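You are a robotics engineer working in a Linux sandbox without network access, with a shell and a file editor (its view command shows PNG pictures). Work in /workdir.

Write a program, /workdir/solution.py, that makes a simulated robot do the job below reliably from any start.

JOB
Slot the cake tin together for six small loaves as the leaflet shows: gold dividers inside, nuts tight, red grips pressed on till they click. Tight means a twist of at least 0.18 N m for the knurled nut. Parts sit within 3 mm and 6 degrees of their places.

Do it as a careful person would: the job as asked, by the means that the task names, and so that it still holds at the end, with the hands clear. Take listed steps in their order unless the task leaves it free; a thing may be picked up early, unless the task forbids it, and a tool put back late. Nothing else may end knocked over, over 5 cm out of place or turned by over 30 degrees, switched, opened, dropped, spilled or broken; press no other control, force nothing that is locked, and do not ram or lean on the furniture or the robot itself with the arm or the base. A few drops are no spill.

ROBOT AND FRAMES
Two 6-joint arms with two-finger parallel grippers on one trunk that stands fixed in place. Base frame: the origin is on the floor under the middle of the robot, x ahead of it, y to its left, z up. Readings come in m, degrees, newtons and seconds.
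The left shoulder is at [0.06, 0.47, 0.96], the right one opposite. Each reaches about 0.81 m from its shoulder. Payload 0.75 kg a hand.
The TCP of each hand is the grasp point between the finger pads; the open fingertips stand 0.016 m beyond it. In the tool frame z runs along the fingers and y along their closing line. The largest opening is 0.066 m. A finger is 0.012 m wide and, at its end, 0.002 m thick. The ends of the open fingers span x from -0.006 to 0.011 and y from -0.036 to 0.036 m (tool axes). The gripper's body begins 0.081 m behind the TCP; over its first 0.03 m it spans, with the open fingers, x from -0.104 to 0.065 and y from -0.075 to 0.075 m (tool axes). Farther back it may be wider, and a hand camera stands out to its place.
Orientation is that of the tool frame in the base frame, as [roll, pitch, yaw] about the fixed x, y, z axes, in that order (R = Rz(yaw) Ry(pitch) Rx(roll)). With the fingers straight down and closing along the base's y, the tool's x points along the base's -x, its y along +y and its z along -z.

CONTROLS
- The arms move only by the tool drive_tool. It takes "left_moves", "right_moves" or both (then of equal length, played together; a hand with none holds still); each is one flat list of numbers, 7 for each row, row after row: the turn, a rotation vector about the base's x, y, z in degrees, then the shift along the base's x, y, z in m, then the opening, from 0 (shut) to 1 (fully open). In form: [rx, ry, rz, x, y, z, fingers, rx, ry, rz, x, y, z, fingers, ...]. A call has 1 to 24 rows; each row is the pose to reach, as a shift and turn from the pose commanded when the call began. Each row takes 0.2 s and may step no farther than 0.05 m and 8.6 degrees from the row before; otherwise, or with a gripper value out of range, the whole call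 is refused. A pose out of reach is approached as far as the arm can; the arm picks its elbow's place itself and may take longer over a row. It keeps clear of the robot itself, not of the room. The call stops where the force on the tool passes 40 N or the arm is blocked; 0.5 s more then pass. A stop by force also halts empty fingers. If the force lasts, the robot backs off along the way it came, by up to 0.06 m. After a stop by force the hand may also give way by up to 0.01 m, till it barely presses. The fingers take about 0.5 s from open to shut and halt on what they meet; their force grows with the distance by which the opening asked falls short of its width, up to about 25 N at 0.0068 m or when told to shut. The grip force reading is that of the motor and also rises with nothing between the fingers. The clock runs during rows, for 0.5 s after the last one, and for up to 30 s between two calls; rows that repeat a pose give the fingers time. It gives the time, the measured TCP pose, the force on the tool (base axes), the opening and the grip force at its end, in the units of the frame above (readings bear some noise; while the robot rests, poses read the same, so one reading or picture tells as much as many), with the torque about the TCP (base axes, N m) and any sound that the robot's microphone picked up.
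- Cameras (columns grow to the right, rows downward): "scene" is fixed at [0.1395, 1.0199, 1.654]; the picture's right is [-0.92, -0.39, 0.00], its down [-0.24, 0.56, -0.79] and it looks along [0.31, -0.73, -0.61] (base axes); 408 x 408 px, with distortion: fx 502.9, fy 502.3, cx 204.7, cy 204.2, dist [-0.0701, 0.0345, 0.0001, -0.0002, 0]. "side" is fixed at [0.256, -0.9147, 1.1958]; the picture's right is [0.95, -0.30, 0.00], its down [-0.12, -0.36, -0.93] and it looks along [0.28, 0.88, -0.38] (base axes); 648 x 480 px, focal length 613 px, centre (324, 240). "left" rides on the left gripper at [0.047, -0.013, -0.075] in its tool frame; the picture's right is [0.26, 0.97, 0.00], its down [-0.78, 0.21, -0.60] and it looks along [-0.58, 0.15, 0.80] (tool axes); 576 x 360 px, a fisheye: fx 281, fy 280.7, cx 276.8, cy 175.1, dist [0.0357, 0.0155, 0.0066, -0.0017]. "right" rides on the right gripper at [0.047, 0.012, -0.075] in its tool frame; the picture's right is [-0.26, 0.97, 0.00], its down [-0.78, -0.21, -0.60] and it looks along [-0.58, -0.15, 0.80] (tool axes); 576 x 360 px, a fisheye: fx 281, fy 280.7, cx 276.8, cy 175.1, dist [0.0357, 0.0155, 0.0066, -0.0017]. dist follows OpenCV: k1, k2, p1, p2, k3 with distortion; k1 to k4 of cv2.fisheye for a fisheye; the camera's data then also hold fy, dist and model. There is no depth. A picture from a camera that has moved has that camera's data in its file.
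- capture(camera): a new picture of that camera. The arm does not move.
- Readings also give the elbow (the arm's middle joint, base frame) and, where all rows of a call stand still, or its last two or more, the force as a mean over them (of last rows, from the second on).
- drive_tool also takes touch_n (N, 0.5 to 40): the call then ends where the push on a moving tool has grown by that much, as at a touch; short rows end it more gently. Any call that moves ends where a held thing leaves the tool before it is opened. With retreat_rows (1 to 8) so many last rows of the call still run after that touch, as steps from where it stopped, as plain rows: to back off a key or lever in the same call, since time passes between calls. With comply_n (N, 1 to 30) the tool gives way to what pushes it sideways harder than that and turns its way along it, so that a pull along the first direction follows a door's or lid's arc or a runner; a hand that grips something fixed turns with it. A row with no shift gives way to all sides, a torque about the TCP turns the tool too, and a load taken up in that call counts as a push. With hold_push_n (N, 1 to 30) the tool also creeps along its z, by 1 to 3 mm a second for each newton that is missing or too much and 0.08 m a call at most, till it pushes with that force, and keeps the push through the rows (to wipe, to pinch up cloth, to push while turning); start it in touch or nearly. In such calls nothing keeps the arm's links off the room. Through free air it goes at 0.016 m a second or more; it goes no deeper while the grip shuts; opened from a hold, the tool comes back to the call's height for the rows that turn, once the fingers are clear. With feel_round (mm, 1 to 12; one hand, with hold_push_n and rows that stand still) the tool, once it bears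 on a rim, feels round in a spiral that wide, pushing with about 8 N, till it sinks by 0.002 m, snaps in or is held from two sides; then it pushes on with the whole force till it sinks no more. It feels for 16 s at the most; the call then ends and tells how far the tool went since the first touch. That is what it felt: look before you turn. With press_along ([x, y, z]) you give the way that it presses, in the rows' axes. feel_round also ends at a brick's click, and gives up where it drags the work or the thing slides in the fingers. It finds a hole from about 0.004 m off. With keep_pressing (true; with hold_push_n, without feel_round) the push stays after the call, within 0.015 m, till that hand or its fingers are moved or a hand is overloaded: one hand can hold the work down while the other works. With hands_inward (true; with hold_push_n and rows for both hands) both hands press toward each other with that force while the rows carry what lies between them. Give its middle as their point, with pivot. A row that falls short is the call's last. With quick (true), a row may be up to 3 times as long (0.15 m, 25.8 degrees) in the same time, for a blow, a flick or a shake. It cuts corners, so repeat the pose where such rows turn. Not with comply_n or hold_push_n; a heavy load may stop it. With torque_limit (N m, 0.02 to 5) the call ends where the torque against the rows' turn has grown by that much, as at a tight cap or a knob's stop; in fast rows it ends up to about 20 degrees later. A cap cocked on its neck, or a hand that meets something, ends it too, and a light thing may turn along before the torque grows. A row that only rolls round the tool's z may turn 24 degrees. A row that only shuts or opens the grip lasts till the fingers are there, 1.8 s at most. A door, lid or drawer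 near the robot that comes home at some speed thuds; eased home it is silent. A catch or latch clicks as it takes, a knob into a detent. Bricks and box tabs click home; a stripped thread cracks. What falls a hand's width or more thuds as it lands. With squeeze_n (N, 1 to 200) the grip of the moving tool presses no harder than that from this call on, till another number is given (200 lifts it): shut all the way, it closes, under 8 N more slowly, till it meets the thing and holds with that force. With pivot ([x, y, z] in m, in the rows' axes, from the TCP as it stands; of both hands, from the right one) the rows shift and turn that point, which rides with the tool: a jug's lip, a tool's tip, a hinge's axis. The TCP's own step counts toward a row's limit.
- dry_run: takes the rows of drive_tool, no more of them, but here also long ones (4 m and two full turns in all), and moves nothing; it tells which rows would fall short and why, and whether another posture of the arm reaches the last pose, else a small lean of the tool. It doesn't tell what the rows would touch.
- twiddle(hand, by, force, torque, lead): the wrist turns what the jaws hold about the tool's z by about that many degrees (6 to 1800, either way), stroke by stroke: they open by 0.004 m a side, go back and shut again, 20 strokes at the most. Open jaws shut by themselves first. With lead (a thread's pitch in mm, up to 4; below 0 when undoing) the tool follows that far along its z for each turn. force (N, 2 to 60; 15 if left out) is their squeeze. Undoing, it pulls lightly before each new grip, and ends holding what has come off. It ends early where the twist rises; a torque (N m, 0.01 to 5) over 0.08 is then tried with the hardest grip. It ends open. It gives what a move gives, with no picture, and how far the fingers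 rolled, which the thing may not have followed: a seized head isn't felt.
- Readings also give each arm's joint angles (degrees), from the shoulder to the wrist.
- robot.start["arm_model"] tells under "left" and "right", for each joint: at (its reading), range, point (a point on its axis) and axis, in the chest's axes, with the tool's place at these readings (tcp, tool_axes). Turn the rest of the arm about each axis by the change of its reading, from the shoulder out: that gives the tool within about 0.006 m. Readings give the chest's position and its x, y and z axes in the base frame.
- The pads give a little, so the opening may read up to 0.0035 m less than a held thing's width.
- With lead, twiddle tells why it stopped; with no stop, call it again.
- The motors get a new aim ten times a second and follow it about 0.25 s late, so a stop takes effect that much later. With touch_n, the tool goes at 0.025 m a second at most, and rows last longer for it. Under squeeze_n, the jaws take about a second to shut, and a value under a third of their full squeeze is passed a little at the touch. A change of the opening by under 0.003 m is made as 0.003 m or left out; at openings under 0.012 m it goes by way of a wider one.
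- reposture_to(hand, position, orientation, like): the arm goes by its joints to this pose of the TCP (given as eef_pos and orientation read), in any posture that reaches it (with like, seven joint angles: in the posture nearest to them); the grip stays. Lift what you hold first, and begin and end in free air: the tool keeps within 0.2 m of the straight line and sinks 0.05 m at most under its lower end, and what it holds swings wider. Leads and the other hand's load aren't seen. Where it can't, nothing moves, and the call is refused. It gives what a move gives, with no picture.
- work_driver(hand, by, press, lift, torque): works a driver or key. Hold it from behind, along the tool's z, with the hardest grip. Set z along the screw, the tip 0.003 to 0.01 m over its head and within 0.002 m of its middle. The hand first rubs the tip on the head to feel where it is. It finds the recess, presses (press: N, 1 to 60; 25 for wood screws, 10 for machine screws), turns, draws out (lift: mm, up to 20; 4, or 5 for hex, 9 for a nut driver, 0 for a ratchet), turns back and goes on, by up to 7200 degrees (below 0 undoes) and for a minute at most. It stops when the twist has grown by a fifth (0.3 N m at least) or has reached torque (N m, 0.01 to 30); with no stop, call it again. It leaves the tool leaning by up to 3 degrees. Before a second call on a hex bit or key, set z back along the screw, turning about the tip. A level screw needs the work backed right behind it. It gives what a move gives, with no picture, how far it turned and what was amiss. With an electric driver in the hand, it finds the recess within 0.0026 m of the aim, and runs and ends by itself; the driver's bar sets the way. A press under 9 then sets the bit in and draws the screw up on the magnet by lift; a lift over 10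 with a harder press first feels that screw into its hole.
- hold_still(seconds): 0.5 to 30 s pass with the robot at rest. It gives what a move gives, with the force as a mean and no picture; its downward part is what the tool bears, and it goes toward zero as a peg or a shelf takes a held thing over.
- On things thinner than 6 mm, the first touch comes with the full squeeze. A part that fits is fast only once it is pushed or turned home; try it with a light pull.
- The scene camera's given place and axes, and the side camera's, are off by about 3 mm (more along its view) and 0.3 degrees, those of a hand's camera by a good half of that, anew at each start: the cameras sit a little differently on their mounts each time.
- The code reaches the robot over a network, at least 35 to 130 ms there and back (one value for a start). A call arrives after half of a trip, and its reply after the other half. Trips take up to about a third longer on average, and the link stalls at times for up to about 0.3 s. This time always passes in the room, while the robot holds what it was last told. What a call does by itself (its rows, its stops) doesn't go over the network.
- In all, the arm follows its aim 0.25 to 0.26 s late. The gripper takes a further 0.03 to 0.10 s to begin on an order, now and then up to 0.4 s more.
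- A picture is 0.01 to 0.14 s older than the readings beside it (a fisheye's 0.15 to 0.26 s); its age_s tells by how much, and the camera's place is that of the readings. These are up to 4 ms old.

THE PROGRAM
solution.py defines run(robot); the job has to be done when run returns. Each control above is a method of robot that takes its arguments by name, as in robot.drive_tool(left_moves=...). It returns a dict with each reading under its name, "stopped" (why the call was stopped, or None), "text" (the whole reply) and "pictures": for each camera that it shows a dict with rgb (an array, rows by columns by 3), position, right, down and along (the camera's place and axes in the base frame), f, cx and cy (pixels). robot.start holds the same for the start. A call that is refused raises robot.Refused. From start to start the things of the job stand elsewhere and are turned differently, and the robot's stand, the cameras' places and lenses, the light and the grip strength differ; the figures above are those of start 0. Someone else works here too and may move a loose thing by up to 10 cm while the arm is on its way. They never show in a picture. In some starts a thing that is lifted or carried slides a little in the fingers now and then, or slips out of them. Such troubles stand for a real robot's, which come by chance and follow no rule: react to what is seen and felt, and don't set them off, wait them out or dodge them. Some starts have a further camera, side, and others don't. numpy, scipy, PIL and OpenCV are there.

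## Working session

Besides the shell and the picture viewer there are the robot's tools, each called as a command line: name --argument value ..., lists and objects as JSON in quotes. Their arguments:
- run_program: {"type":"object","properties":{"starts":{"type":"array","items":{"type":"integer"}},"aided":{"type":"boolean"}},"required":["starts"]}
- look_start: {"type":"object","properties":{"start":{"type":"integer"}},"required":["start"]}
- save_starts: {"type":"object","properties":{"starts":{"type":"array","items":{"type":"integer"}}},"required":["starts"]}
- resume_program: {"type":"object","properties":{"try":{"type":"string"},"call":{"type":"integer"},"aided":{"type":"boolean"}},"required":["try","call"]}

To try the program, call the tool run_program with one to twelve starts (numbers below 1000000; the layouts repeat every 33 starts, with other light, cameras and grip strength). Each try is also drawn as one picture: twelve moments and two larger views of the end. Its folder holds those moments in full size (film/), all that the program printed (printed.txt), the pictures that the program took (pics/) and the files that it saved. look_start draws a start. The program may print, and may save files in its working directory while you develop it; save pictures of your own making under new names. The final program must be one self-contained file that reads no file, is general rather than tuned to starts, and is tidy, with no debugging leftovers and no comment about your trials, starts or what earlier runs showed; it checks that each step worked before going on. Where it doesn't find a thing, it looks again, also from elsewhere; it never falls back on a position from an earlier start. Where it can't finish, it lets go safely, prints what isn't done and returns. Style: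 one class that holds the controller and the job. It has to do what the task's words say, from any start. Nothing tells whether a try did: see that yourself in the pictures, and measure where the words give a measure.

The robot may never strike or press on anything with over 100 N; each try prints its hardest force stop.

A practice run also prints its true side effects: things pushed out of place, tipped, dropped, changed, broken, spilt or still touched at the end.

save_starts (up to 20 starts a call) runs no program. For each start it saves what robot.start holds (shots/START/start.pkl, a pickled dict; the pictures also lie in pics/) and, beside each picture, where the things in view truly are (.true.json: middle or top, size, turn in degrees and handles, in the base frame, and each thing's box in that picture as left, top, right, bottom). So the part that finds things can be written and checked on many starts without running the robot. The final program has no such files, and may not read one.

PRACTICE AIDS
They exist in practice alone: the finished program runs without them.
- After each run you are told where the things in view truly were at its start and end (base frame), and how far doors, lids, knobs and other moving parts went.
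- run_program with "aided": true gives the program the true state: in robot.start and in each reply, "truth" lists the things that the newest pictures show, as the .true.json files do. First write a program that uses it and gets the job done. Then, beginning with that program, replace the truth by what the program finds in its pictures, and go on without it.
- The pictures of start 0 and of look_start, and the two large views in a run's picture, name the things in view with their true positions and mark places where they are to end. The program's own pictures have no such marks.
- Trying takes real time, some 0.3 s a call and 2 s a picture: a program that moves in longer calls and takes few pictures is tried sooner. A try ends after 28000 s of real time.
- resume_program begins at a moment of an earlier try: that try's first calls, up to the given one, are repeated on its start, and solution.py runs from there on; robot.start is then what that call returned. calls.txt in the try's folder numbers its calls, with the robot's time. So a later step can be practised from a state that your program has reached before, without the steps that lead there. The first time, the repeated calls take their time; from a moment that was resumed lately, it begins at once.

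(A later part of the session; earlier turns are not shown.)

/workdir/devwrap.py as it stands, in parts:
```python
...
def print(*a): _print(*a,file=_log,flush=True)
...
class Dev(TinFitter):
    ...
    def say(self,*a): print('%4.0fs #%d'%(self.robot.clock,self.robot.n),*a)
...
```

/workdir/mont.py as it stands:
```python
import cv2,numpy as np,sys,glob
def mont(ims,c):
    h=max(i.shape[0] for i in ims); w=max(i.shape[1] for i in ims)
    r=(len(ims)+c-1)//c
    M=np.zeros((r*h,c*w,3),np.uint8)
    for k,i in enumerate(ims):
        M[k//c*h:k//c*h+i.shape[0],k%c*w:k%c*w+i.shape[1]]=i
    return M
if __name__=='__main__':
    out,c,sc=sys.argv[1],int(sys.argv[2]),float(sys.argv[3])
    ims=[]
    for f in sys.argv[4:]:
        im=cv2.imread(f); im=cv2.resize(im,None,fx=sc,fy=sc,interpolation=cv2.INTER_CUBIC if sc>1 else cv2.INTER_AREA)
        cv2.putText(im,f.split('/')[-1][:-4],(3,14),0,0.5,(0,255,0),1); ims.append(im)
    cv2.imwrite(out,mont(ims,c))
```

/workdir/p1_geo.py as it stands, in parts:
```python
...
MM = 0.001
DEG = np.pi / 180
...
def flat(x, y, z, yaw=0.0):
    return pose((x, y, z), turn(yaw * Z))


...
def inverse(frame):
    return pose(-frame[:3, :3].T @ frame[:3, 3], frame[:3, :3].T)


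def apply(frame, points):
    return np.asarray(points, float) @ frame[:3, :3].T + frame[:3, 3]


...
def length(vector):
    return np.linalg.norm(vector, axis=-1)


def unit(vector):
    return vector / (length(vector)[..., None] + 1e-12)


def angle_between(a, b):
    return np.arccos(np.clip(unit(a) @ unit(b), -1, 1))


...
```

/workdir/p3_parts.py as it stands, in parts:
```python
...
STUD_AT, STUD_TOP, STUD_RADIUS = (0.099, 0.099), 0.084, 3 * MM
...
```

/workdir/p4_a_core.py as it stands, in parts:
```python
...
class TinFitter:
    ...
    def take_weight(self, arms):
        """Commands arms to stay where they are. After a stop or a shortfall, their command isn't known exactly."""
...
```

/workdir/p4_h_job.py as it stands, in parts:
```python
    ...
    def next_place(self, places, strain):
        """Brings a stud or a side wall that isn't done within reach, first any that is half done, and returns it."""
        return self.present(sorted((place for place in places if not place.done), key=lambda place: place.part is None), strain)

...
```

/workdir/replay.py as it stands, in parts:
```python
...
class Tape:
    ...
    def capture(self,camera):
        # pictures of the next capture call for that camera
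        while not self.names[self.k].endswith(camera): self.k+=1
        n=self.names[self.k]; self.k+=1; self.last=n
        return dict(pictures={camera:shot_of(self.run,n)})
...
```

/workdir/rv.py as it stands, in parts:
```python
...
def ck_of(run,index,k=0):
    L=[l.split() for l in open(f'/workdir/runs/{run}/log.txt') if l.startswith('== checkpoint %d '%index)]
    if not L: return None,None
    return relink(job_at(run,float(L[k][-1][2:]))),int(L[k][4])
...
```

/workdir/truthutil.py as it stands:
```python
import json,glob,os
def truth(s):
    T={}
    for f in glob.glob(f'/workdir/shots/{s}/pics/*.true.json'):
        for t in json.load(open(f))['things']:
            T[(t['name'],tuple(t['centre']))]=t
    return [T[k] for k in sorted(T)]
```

View /workdir/v/a.png

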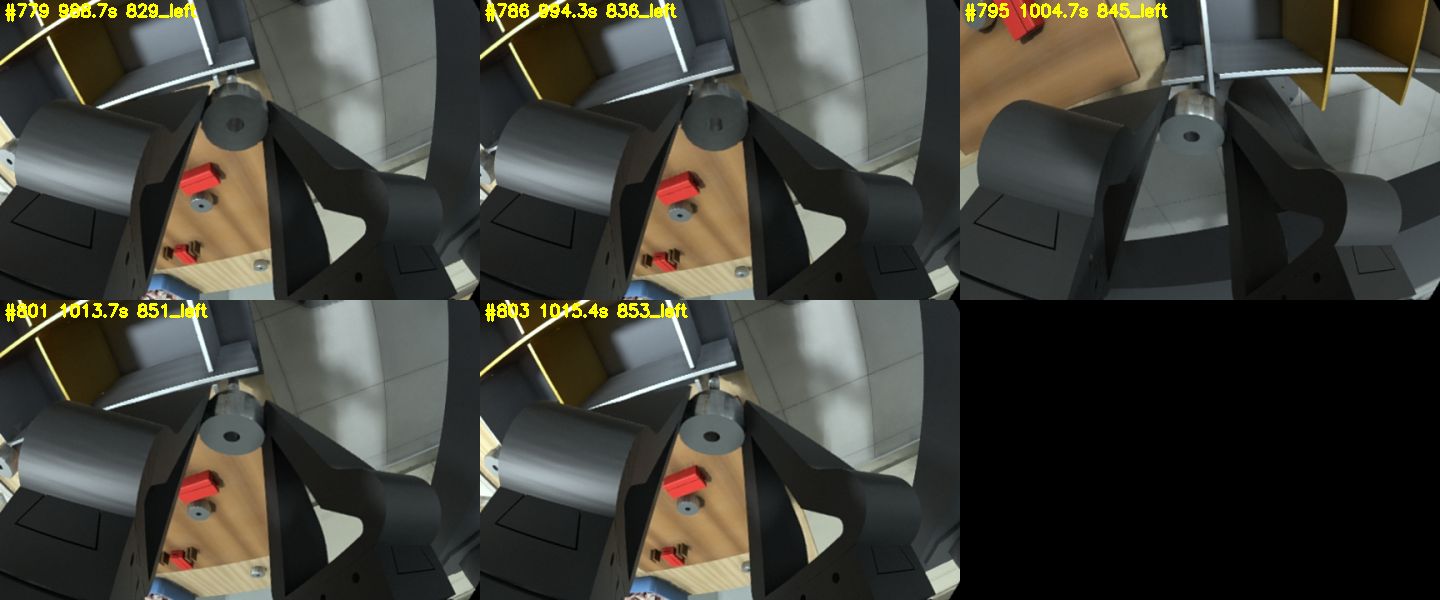

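```bash
cd /workdir && cat p4_e_walls.py p3_r_hand.py
```

```text
    # ---- walls

    def wall_hold(self, arm, wall, frames, surroundings=()):
        """The best hold, in its own frame, of a wall that is to be at these poses, with these points around it."""
        crossing = wall.shape is CROSS_WALL
        choices = []
        for offset, lean, heading in product((-60, -45, -30, -18, 18, 30, 45) if crossing else (-60, -45, -15, 0, 15, 45),
                                             range(0, 41, 8), (0, np.pi)):
            hold = flat(0, 0, 0, heading) @ pinch((offset * MM, 0, WALL_HIGH - 8 * MM), hand_axes(0, lean * DEG), 9 * MM)
            tools = [frame @ hold for frame in frames]
            strain = max(effort(arm, tool) for tool in tools + [shifted(tools[-1], 0.075 * Z), shifted(tools[0], 0.02 * Z)])
            swing = max(abs(wrap(yaw_of(frame) + heading - bearing(arm, frame[:3, 3]))) for frame in frames)
            cost = strain ** 2 + 10 * max(0, strain - 1) + (offset / 50) ** 2 + lean / 80 + swing / 5
            choices.append(Record(tool=hold, strain=strain, cost=cost, tools=tools))
        for choice in sorted(choices, key=lambda choice: choice.cost):
            if all(min(room(tool, WALL_OPENING, points, TABLE)) > 6 * MM for tool, points in zip(choice.tools, surroundings)):
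                return choice
        raise RuntimeError("no room to hold a wall")

    def pinch_wall(self, arm, wall, goal, around_goal):
        """Shuts a hand on a wall's top edge, in a way that also suits the pose to which the wall is to go."""
        for _ in range(4):
            seen = world(wall)
            hold = self.wall_hold(arm, wall, [seen, goal], [self.obstacles(wall), around_goal]).tool
            arm.opening = WALL_OPENING
            self.fly([(arm, shifted(seen @ hold, 0.05 * Z))])
            if self.confirm(wall.parent, arm) and apart(world(wall), seen)[0] < 0.015:
                if self.close_on([(arm, world(wall) @ hold)], 2 * MM):
                    return
                self.let_go(WALL_OPENING, arm, height=0.06)
                self.loosen(wall.parent, planar(3, 1))
        raise RuntimeError("can't get hold of a wall")

    def slide_stand(self, arm, stand, wall, shift):
        """Slides a stand over the table by one of its walls."""
        self.pinch_wall(arm, wall, shifted(world(wall), shift), self.backdrop)
        self.drag(arm, stand, shift, WALL_OPENING)

    def drag(self, arm, stand, shift, opening):
        """Shifts a stand on which a hand has shut, and lets go of it."""
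        before, way, lead = arm.hand.local, unit(shift), length(shift) + 3 * MM
        for _ in range(4):
            self.drive({arm.side: self.route(arm, [shifted(before, lead * way)], 8 * MM)}, True)
            moved = (arm.hand.local - before)[:3, 3] * (1, 1, 0) - 2 * MM * way
            if (shift - moved) @ way < 3 * MM:
                break
            lead += 0.7 * (shift - moved) @ way
        self.relax(arm)
        stand.local = shifted(stand.local, moved)
        self.loosen(stand, planar(4, 2))
        self.let_go(opening, arm, height=0.06)
        self.confirm(stand, arm)

    def return_stand(self, arm, stand):
        """Slides an empty stand back by one of its clips, if it has come far from where it stood."""
        arm.opening = OPEN
        self.fly([(arm, self.viewpoint(arm, stand.local[:3, 3], 0.3))], CARRY_HEIGHT)
        self.loosen(stand, planar(3, 1))
        self.confirm(stand, arm)
        for _ in range(4):
            seen = stand.local
            back = (stand.home - seen)[:3, 3]
            if length(back) < STAND_LEEWAY:
                return
            shift, headings = back - 0.02 * unit(back), yaw_of(seen) + np.array([0.5, -0.5]) * np.pi
            holds = [hold for clip in stand.shape.boxes[1:] for hold in self.holds_at(
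                arm, apply(seen, clip.mean(0) + 3 * MM * Z), 5 * MM, CLIP_OPENING, headings, range(0, 41, 8), stand)]
            tool = min(holds, key=lambda hold: hold.cost + effort(arm, shifted(hold.tool, shift)) ** 2).tool
            arm.opening = CLIP_OPENING
            self.fly([(arm, shifted(tool, 0.06 * Z))])
            self.confirm(stand, arm)
            if self.close_on([(arm, stand.local @ inverse(seen) @ tool)], CLIP_LONG):
                self.drag(arm, stand, shift, CLIP_OPENING)
            else:
                self.let_go(CLIP_OPENING, arm, height=0.06)
        raise RuntimeError(f"can't slide the {stand.name} back")

    def stand_slide(self, tin):
        """How far the small stand has to come nearer for the left hand to take its farthest wall."""
        wall = self.small.walls[-1]
        seat = facing(tin @ wall_seat(self.far_first(LONG_ROWS, False, tin)[0], False), yaw_of(world(wall)))
        for distance in (0, *np.arange(0.02, 0.11, 0.01)):
            shift = -distance * self.small.local[:3, 1]
            if self.wall_hold(self.left, wall, [shifted(world(wall), shift), seat]).strain < 0.97:
                break
        return shift

    @staticmethod
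    def far_first(rows, crossing, tin):
        return sorted(rows, key=lambda row: -(tin @ wall_seat(row, crossing))[0, 3])

    def lift_wall(self, arm, wall):
        self.pinch_wall(arm, wall, self.plate.local @ wall.seat, self.obstacles(wall))
        frame = inverse(arm.hand.local) @ world(wall)
        # The pads have squared the wall up between them.
        grasped = apply(inverse(frame), PAD) * (1, 0, 1)
        square = turn(np.cross(frame[:3, 1], np.sign(frame[1, 1]) * Y)) @ frame[:3, :3]
        self.hold(arm, wall, pose(PAD - square @ grasped, square))
        self.loosen(wall, spread(0, 0), anew=True)
        self.rise(0.03, arm, step=8 * MM)
        self.rise(0.06, arm, step=0.02)

    def find_in_hand(self, arm, view):
        """Finds a nut or a grip between the fingers, in the hand's own picture."""
        doubt = np.sqrt(np.diag(self.doubt)[arm.pad.rows])
        for slip in (2.5, 5):
            self.loosen(arm.pad, spread((slip, 0.25, slip), (0.3, slip, 0.3)), anew=True)
            result = self.weigh([view], [arm.held], 2000)
            if result.count.sum() > 8 and result.total > 0.4:
                arm.pad.local = arm.pad.local @ nudge((result.gain @ result.state)[arm.pad.rows])
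                break
        self.loosen(arm.pad, doubt, anew=True)

    def loose_walls(self):
        """The long walls that stand between their pegs with no cross wall to hold them upright."""
        locked = any(wall.parent is self.plate for wall in self.large.walls)
        return [wall for wall in self.small.walls if wall.parent is self.plate and not locked]

    def see_leans(self, views):
        """Finds how the loose walls lean, as they may tip against their pegs at any time."""
        for wall in self.loose_walls():
            doubt = np.sqrt(np.diag(self.doubt)[wall.rows])
            doubt[3] = 4 * DEG
            wall.local = wall.local @ pose(0, turn(-lean_of(wall) / 2 * X))
            self.loosen(wall, doubt, anew=True)
            result = self.weigh(views, [wall], 2000)
            if result.count.sum() > 8 and result.total > 0.45:
                wall.local = wall.local @ pose(0, turn((result.gain @ result.state)[wall.rows[3]] * X))
                doubt[3] = DEG
            self.loosen(wall, doubt, anew=True)

    def see_held(self, arm, *watchers):
        """Looks how a held part sits in the fingers, allowing for more slip till it is found."""
        part = arm.held
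        for attempt in range(3):
            if attempt:
                self.go([(arm, within_reach(arm, shifted(arm.hand.local, 8 * MM * Z) @ flat(0, 0, 0, 3 * DEG)))])
            views = self.views(arm, *watchers)
            if part.name != "wall":
                self.find_in_hand(arm, views[0])
            self.see_leans(views)
            for slip in (1, 3, 9) if part.name == "wall" else (1, 2):
                self.loosen(self.plate, planar(0.7, 0.2) * (slip if attempt else slip == 1))
                self.loosen(arm.pad, slip * spread((0.7, 0, 0.7), (0, 0.7, 0)))
                result = self.weigh(views, without(self.bodies, part) + [part], 1500 * slip)
                count, share = self.evidence(result, arm.pad)
                if count > 8 and share > (0.5 if watchers else 0.35) and self.evidence(result, self.plate)[1] > 0.4:
                    self.believe(result)
                    return
        raise RuntimeError(f"can't see the {part.name} in the hand")

    def tool_for(self, arm, seat):
        """The tool pose that brings the held part to a place on the plate."""
        return self.plate.local @ seat @ inverse(world(arm.held)) @ arm.hand.local

    def watch(self, watcher, target, tool, heading=None):
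        """Takes a hand to where it sees the target and leaves room for the other hand at and above a tool pose."""
        watcher.opening = OPEN
        poses = [shifted(tool, rise * Z) for rise in (0, 0.06, 0.12)]
        self.fly([(watcher, self.viewpoint(watcher, target, 0.27, heading, 45, poses))], CARRY_HEIGHT)

    def watch_wall(self, watcher, wall, tool):
        goal = self.plate.local @ wall.seat
        heading = yaw_of(facing(goal @ flat(0, 0, 0, np.pi / 2), bearing(watcher, goal[:3, 3])))
        self.watch(watcher, goal[:3, 3] + 0.06 * Z, tool, heading)

    def slots_aside(self, blocked):
        """Where the loose walls lean over at the roots of their slots: in between them, or at the odd one after a block."""
        shifts = [SLOT_DEEP * wall.local[1, 2] for wall in self.loose_walls()] or [0]
        odd = max(shifts, key=lambda shift: abs(shift - np.median(shifts)))
        return (odd if blocked else (max(shifts) + min(shifts)) / 2) * self.plate.local[:3, 1]

    def lower_wall(self, arm, wall):
        """Lowers the held wall into its seat, setting it straight before each narrow place. Returns the height left."""
        tool = self.tool_for(arm, wall.seat)
        self.watch_wall(self.other(arm), wall, tool)
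        self.fly([(arm, shifted(tool, 0.098 * Z))], CARRY_HEIGHT)
        gates, blocks = [0.084, 0.074, 0.039] if wall.shape is CROSS_WALL else [0.084, 0.02], 0
        while blocks < len(FEELING):
            self.see_held(arm, self.other(arm))
            tool = self.tool_for(arm, wall.seat @ pose(FEELING[blocks]))
            height = gates.pop(0)
            way = Z + self.slots_aside(blocks % 2) / max(height, SLOT_DEEP) * (wall.shape is CROSS_WALL)
            self.go([(arm, within_reach(arm, shifted(tool, height * way)))], 0.9 * MM, 0.012, rounds=4)
            if gates and gates[0] > 0.07:
                continue
            end = gates[0] + 4 * MM if gates else 0
            left = self.lower(arm, shifted(tool, end * way), way=way)
            if left < 4 * MM and not gates:
                return left
            if left >= 4 * MM:
                gates.insert(0, left + end + 6 * MM)
                blocks += 1
        raise RuntimeError("a wall doesn't go down into its place")

    def seat_error(self, wall):
        """Looks at a wall in the tin. Returns how far its foot is off its place; slots leave a cross wall only its height."""
        self.look(*self.arms)
        feet = np.array([(-PEG_AT, 0, PEG_HIGH / 2), (PEG_AT, 0, PEG_HIGH / 2)])
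        misses = apply(wall.local, feet) - apply(wall.seat, feet)
        misses[:, 2] = np.maximum(misses[:, 2], 0)
        return length(misses * ((0, 0, 0.8) if wall.shape is CROSS_WALL else (1, 1.2, 1))).max()

    def place_wall(self, arm, wall, row):
        crossing = wall.shape is CROSS_WALL
        wall.seat = inverse(self.plate.local) @ facing(self.plate.local @ wall_seat(row, crossing), yaw_of(world(wall)))
        for attempt in range(4):
            if wall.parent is self.plate and self.seat_error(wall) < (2.5 + attempt / 4) * MM:
                wall.done = True
                return
            if arm.held is None:
                self.lift_wall(arm, wall)
            left = self.lower_wall(arm, wall)
            for standing in self.loose_walls() if crossing else []:
                standing.local = standing.local @ pose(0, turn(-lean_of(standing) * X))
            hang(wall, self.plate)
            wall.local = wall.seat @ pose((inverse(wall.seat) @ wall.local)[:3, 3] * X)
            high = 1.5 + max(0, left) / MM / 2
            self.loosen(wall, spread((1.5, 0.6, high), (1, 0.7, 0.3)) if crossing else spread((2, 2, high), (1, 0.7, 0.8)), True)
            if crossing:
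                self.loosen_walls(MM)
                for long_wall in self.small.walls:
                    self.loosen(long_wall, spread((0.5, 0.2, 0), (0.7, 0, 0)))
            self.relax(arm)
            self.let_go(0.016, arm, height=0.06)
        raise RuntimeError("a wall doesn't stay in its place")

    def place_walls(self, arm, stand, golden, rows):
        """Moves the silver or the gold walls of a stand into the tin, the far ones first."""
        walls = [wall for wall in stand.walls[::-1] if wall.gold == golden]
        for wall, row in zip(walls, self.far_first(rows, stand is self.large, self.plate.local)):
            if not wall.done:
                self.place_wall(arm, wall, row)

    def walls_shift(self):
        """How far the slotted walls are believed to stand from the plate's middle, along the pegs' rows."""
        return np.mean([apply(wall.local, WALL_HIGH / 2 * Z)[0] - wall.seat[0, 3] for wall in self.large.walls])

    def walls_offset(self):
        """Looks how far the slotted walls have slid."""
        self.loosen_walls(1.5 * MM)
        self.look(*self.arms)
        return self.walls_shift()

    def centre_walls(self):
        """Slides the slotted walls to the plate's middle, as the pegs don't hold them there."""
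        arm = self.right
        dividers = sorted((wall for wall in self.large.walls if wall.gold), key=lambda wall: world(wall)[0, 3])
        wall = self.present(dividers, lambda frame, wall: self.wall_hold(arm, wall, [frame @ wall.local] * 2).strain - 0.2)
        tool = world(wall) @ self.wall_hold(arm, wall, [world(wall)] * 2).tool
        self.watch_wall(self.left, wall, tool)
        self.fly([(arm, shifted(tool, 0.06 * Z))])
        for attempt in range(4):
            if abs(self.walls_offset()) < (0.9 + attempt / 4) * MM:
                return
            self.pinch_wall(arm, wall, world(wall), self.backdrop)
            before, first = arm.hand.local, self.walls_offset()
            offset, lead = first, 0
            for _ in range(6):
                if offset * np.sign(first) < 0.4 * MM:
                    break
                lead -= offset + 0.3 * MM * np.sign(first)
                self.drive({arm.side: self.route(arm, [shifted(before, lead * self.plate.local[:3, 0])])}, True)
                offset = self.walls_offset()
            self.relax(arm)
            self.let_go(0.016, arm, height=0.06)
        raise RuntimeError("the walls don't stay in the plate's middle")

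# ---------------------------------------------------------------- the hand

OPEN, TIP, PAD_X = 0.066, 0.016, 3 * MM
# One finger, in tool axes with y counted outwards from its pad: three edges that show, and three convex lumps.
FINGER_EDGES = MM * np.array([[(8, 0.3, 16), (-2.3, 0.3, 16)], [(-2.3, 0.3, 16), (-26.9, 7.2, -52)],
                              [(8.1, 0.7, 16), (18.8, 22.1, -35)]])
FINGER_LUMPS = [MM * np.array([(x, y, z) for x, z, *across in lump for y in across]) for lump in (
    [(8, 16, 0, 1), (-2.3, 16, 0, 1), (-27, -52, 7, 22), (19, -35, 5, 22), (-27, -62, 7, 25)],
    [(19, -36, 5, 25), (25, -43, 6, 25), (27, -50, 6, 25), (25, -58, 7, 25), (-25, -62, 7, 25)],
    [(19, -56, 7, 26), (19, -90, 9, 26), (-20, -56, 7, 26), (-20, -90, 9, 26)])]


BODY_LUMPS = [box_corners(*box) * MM for box in (((-104, -75, -125), (65, 75, -81)), ((30, -35, -110), (68, 35, -68)),
                                                 ((-50, -50, -230), (50, 50, -110)))]
FINGER_FACES, BODY_FACES = ([np.unique(ConvexHull(lump).equations.round(6), axis=0) for lump in lumps]
                            for lumps in (FINGER_LUMPS, BODY_LUMPS))


def hand_points(tool, gap):
    """The corners of a hand."""
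    fingers = np.vstack(FINGER_LUMPS) + gap / 2 * Y
    return apply(tool, np.vstack([fingers, fingers * (1, -1, 1), *BODY_LUMPS]))


HAND_BALLS = MM * np.array([(0, 50, -98, 36), (0, -50, -98, 36), (-70, 0, -115, 52), (40, 0, -98, 46), (0, 0, -130, 55),
                            (0, 0, -195, 50), (0, 35, -50, 34), (0, -35, -50, 34), (0, 0, -5, 42)])


def hands_gap(a, b):
    """The room between two hands, for tool poses or arrays of them."""
    a, b = (np.einsum("...ij,kj->...ki", tool[..., :3, :3], HAND_BALLS[:, :3]) + tool[..., None, :3, 3]
            for tool in (np.asarray(a), np.asarray(b)))
    return np.min(length(a[..., None, :] - b[..., None, :, :]) - np.add.outer(*[HAND_BALLS[:, 3]] * 2), (-2, -1))


def room(tool, gap, points, floor):
    """The least distance of a hand's fingers, and of its body, from these points and from the floor."""
    local = apply(inverse(tool), points)
    local = local[length(local + 0.08 * Z) < 0.2]
    folded = np.c_[local[:, 0], np.abs(local[:, 1]) - gap / 2, local[:, 2]]
    heights = hand_points(tool, gap)[:, 2] - floor
    count = 8 * len(BODY_LUMPS)
    return [min(low.min(), *((spots @ faces[:, :3].T + faces[:, 3]).max(1).min(initial=1) for faces in lumps))
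            for spots, lumps, low in ((folded, FINGER_FACES, heights[:-count] + 0.01), (local, BODY_FACES, heights[-count:]))]


def pinch(point, axes, depth):
    """The tool pose with these axes whose pads are centred on a point and reach so far below it."""
    corners = np.array([(8 * MM, 0, TIP), (-2.3 * MM, 0, TIP)]) @ axes.T
    back = (-depth - (corners[:, 2].min() - corners[:, 2].mean())) / axes[2, 2]
    return pose(point + axes[:, 2] * back - corners.mean(0), axes)


def finger_shape(gap):
    return make_shape([line(*(edge + gap / 2 * Y) * (1, side, 1), np.zeros(3), spacing=2 * MM)
                       for edge in FINGER_EDGES for side in (-1, 1)])


def finger_mask(shot, mount, gap):
    """The pixels of a hand camera that show the hand's own fingers or lie outside the lens."""
    rows, columns = shot["rgb"].shape[:2]
    grid = np.stack(np.meshgrid(np.arange(1, columns, 3), np.arange(1, rows, 3)), -1)
    sight = rays(shot, grid)
    covered = sight[:, 2] < np.cos(1.08)
    sight = sight @ mount[:3, :3].T
    for lump in FINGER_LUMPS:
        for side in (-1, 1):
            faces = ConvexHull((lump + gap / 2 * Y) * (1, side, 1) - mount[:3, 3]).equations
            closing = sight @ faces[:, :3].T
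            times = -faces[:, 3] / np.where(np.abs(closing) < 1e-9, 1e-9, closing)
            enter = np.where(closing < 0, times, 0).max(1)
            covered |= enter < np.where(closing >= 0, times, 1).min(1)
    mask = cv2.resize(covered.reshape(grid.shape[:2]).astype(np.uint8), (columns, rows), interpolation=cv2.INTER_NEAREST)
    return cv2.dilate(mask, cv2.getStructuringElement(cv2.MORPH_ELLIPSE, (11, 11)))


def find_mount(shot, gap, given):
    """The camera's true place on the hand, from a picture of its own open fingers."""
    node = make_node(given)
    fingers = make_node(np.eye(4), shape=finger_shape(gap))
    result = fit([make_view(shot, node)], [fingers], [node], spread((1.6, 1.6, 3), 0.15), draws=1000)
    return node.local if result.total > 0.3 else given
```

```bash
cd /workdir && cat > x6.py <<'E'
exec(open('rv.py').read())
class Stop(Exception): pass
for run,k in (('065_start60',1),('065_start94',1),('065_start59',1),('065_start57',1),('065_start65',1),('065_start69',1),('065_start54',1),('065_start56',1),('065_start63',1),('065_start85',1),('065_start79',1),('065_start95',1)):
    L=[l for l in open(f'runs/{run}/log.txt') if l.startswith('== checkpoint 6')]
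    for k in range(len(L)):
        j,n=ck_of(run,6,k)
        if sum(c.done for c in j.corners)==1: break
    def pc(holds):
        out=[]
        for arm,t in holds:
            T=t.tools; mv=(T[:,:3,3]-T[0,:3,3])
            c=min(j.corners,key=lambda c:length((j.plate.local@c.seat)[:3,3]-T[0][:3,3]))
            d=unit(mv[min(5,len(mv)-1)]); 
            out.append('%s %s lean %.0f n%d at %s dir(tool) %s'%(arm.side[0],'nut' if t.width>0.01 else 'stud',angle_between(T[0][:3,2],-Z)/DEG,len(T),np.round(T[0][:2,3]/MM),np.round(d@T[0][:3,:3],1)))
        print(run,n,' | '.join(out)); raise Stop
    j.pinch_corners=pc; j.clear_way=lambda *a:None
    try: j.next_place(j.corners,j.stud_strain); print(run,'no turn')
    except Stop: pass
E
python x6.py
```

```text
065_start60 631 l stud lean 10 n9 at [247. -60.] dir(tool) [ 0.3  1.  -0. ] | r stud lean 0 n9 at [ 378. -209.] dir(tool) [-0.  1. -0.]
065_start94 624 l stud lean 10 n14 at [294. -14.] dir(tool) [ 0.7  0.7 -0.1] | r stud lean 10 n14 at [ 434. -153.] dir(tool) [ 0.5  0.9 -0.1]
065_start59 537 l stud lean 0 n24 at [256.  43.] dir(tool) [ 0.7  0.7 -0. ] | r stud lean 30 n24 at [530.  -2.] dir(tool) [ 0.9  0.1 -0.5]
065_start57 517 l stud lean 10 n22 at [261.  63.] dir(tool) [ 0.7  0.7 -0.1] | r stud lean 30 n22 at [402. -76.] dir(tool) [ 0.1  1.  -0.1]
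065_start65 539 l stud lean 0 n26 at [227. -44.] dir(tool) [0.5 0.9 0. ] | r stud lean 30 n26 at [ 378. -169.] dir(tool) [ 0.  1. -0.]
065_start69 444 l stud lean 10 n24 at [250. -32.] dir(tool) [ 0.8  0.6 -0.1] | r stud lean 20 n24 at [ 386. -175.] dir(tool) [ 0.3  0.9 -0.1]
065_start54 622 l stud lean 10 n24 at [254.  25.] dir(tool) [ 0.6  0.8 -0.1] | r stud lean 30 n24 at [531.  22.] dir(tool) [ 0.6 -0.8 -0.3]
065_start56 542 l stud lean 0 n9 at [255. -66.] dir(tool) [0.7 0.7 0. ] | r stud lean 10 n9 at [ 530. -117.] dir(tool) [ 0.9 -0.5 -0.2]
065_start63 no turn
065_start85 511 l stud lean 10 n14 at [305. -32.] dir(tool) [ 0.7  0.7 -0.1] | r stud lean 10 n14 at [ 445. -171.] dir(tool) [ 0.6  0.8 -0.1]
065_start79 681 l stud lean 30 n17 at [ 316. -161.] dir(tool) [ 0.8  0.3 -0.5] | r stud lean 0 n17 at [ 498. -248.] dir(tool) [ 1.   0.2 -0. ]
065_start95 682 l stud lean 10 n13 at [258. -33.] dir(tool) [ 0.3  0.9 -0.1] | r stud lean 0 n13 at [ 402. -169.] dir(tool) [0.6 0.8 0. ]
```

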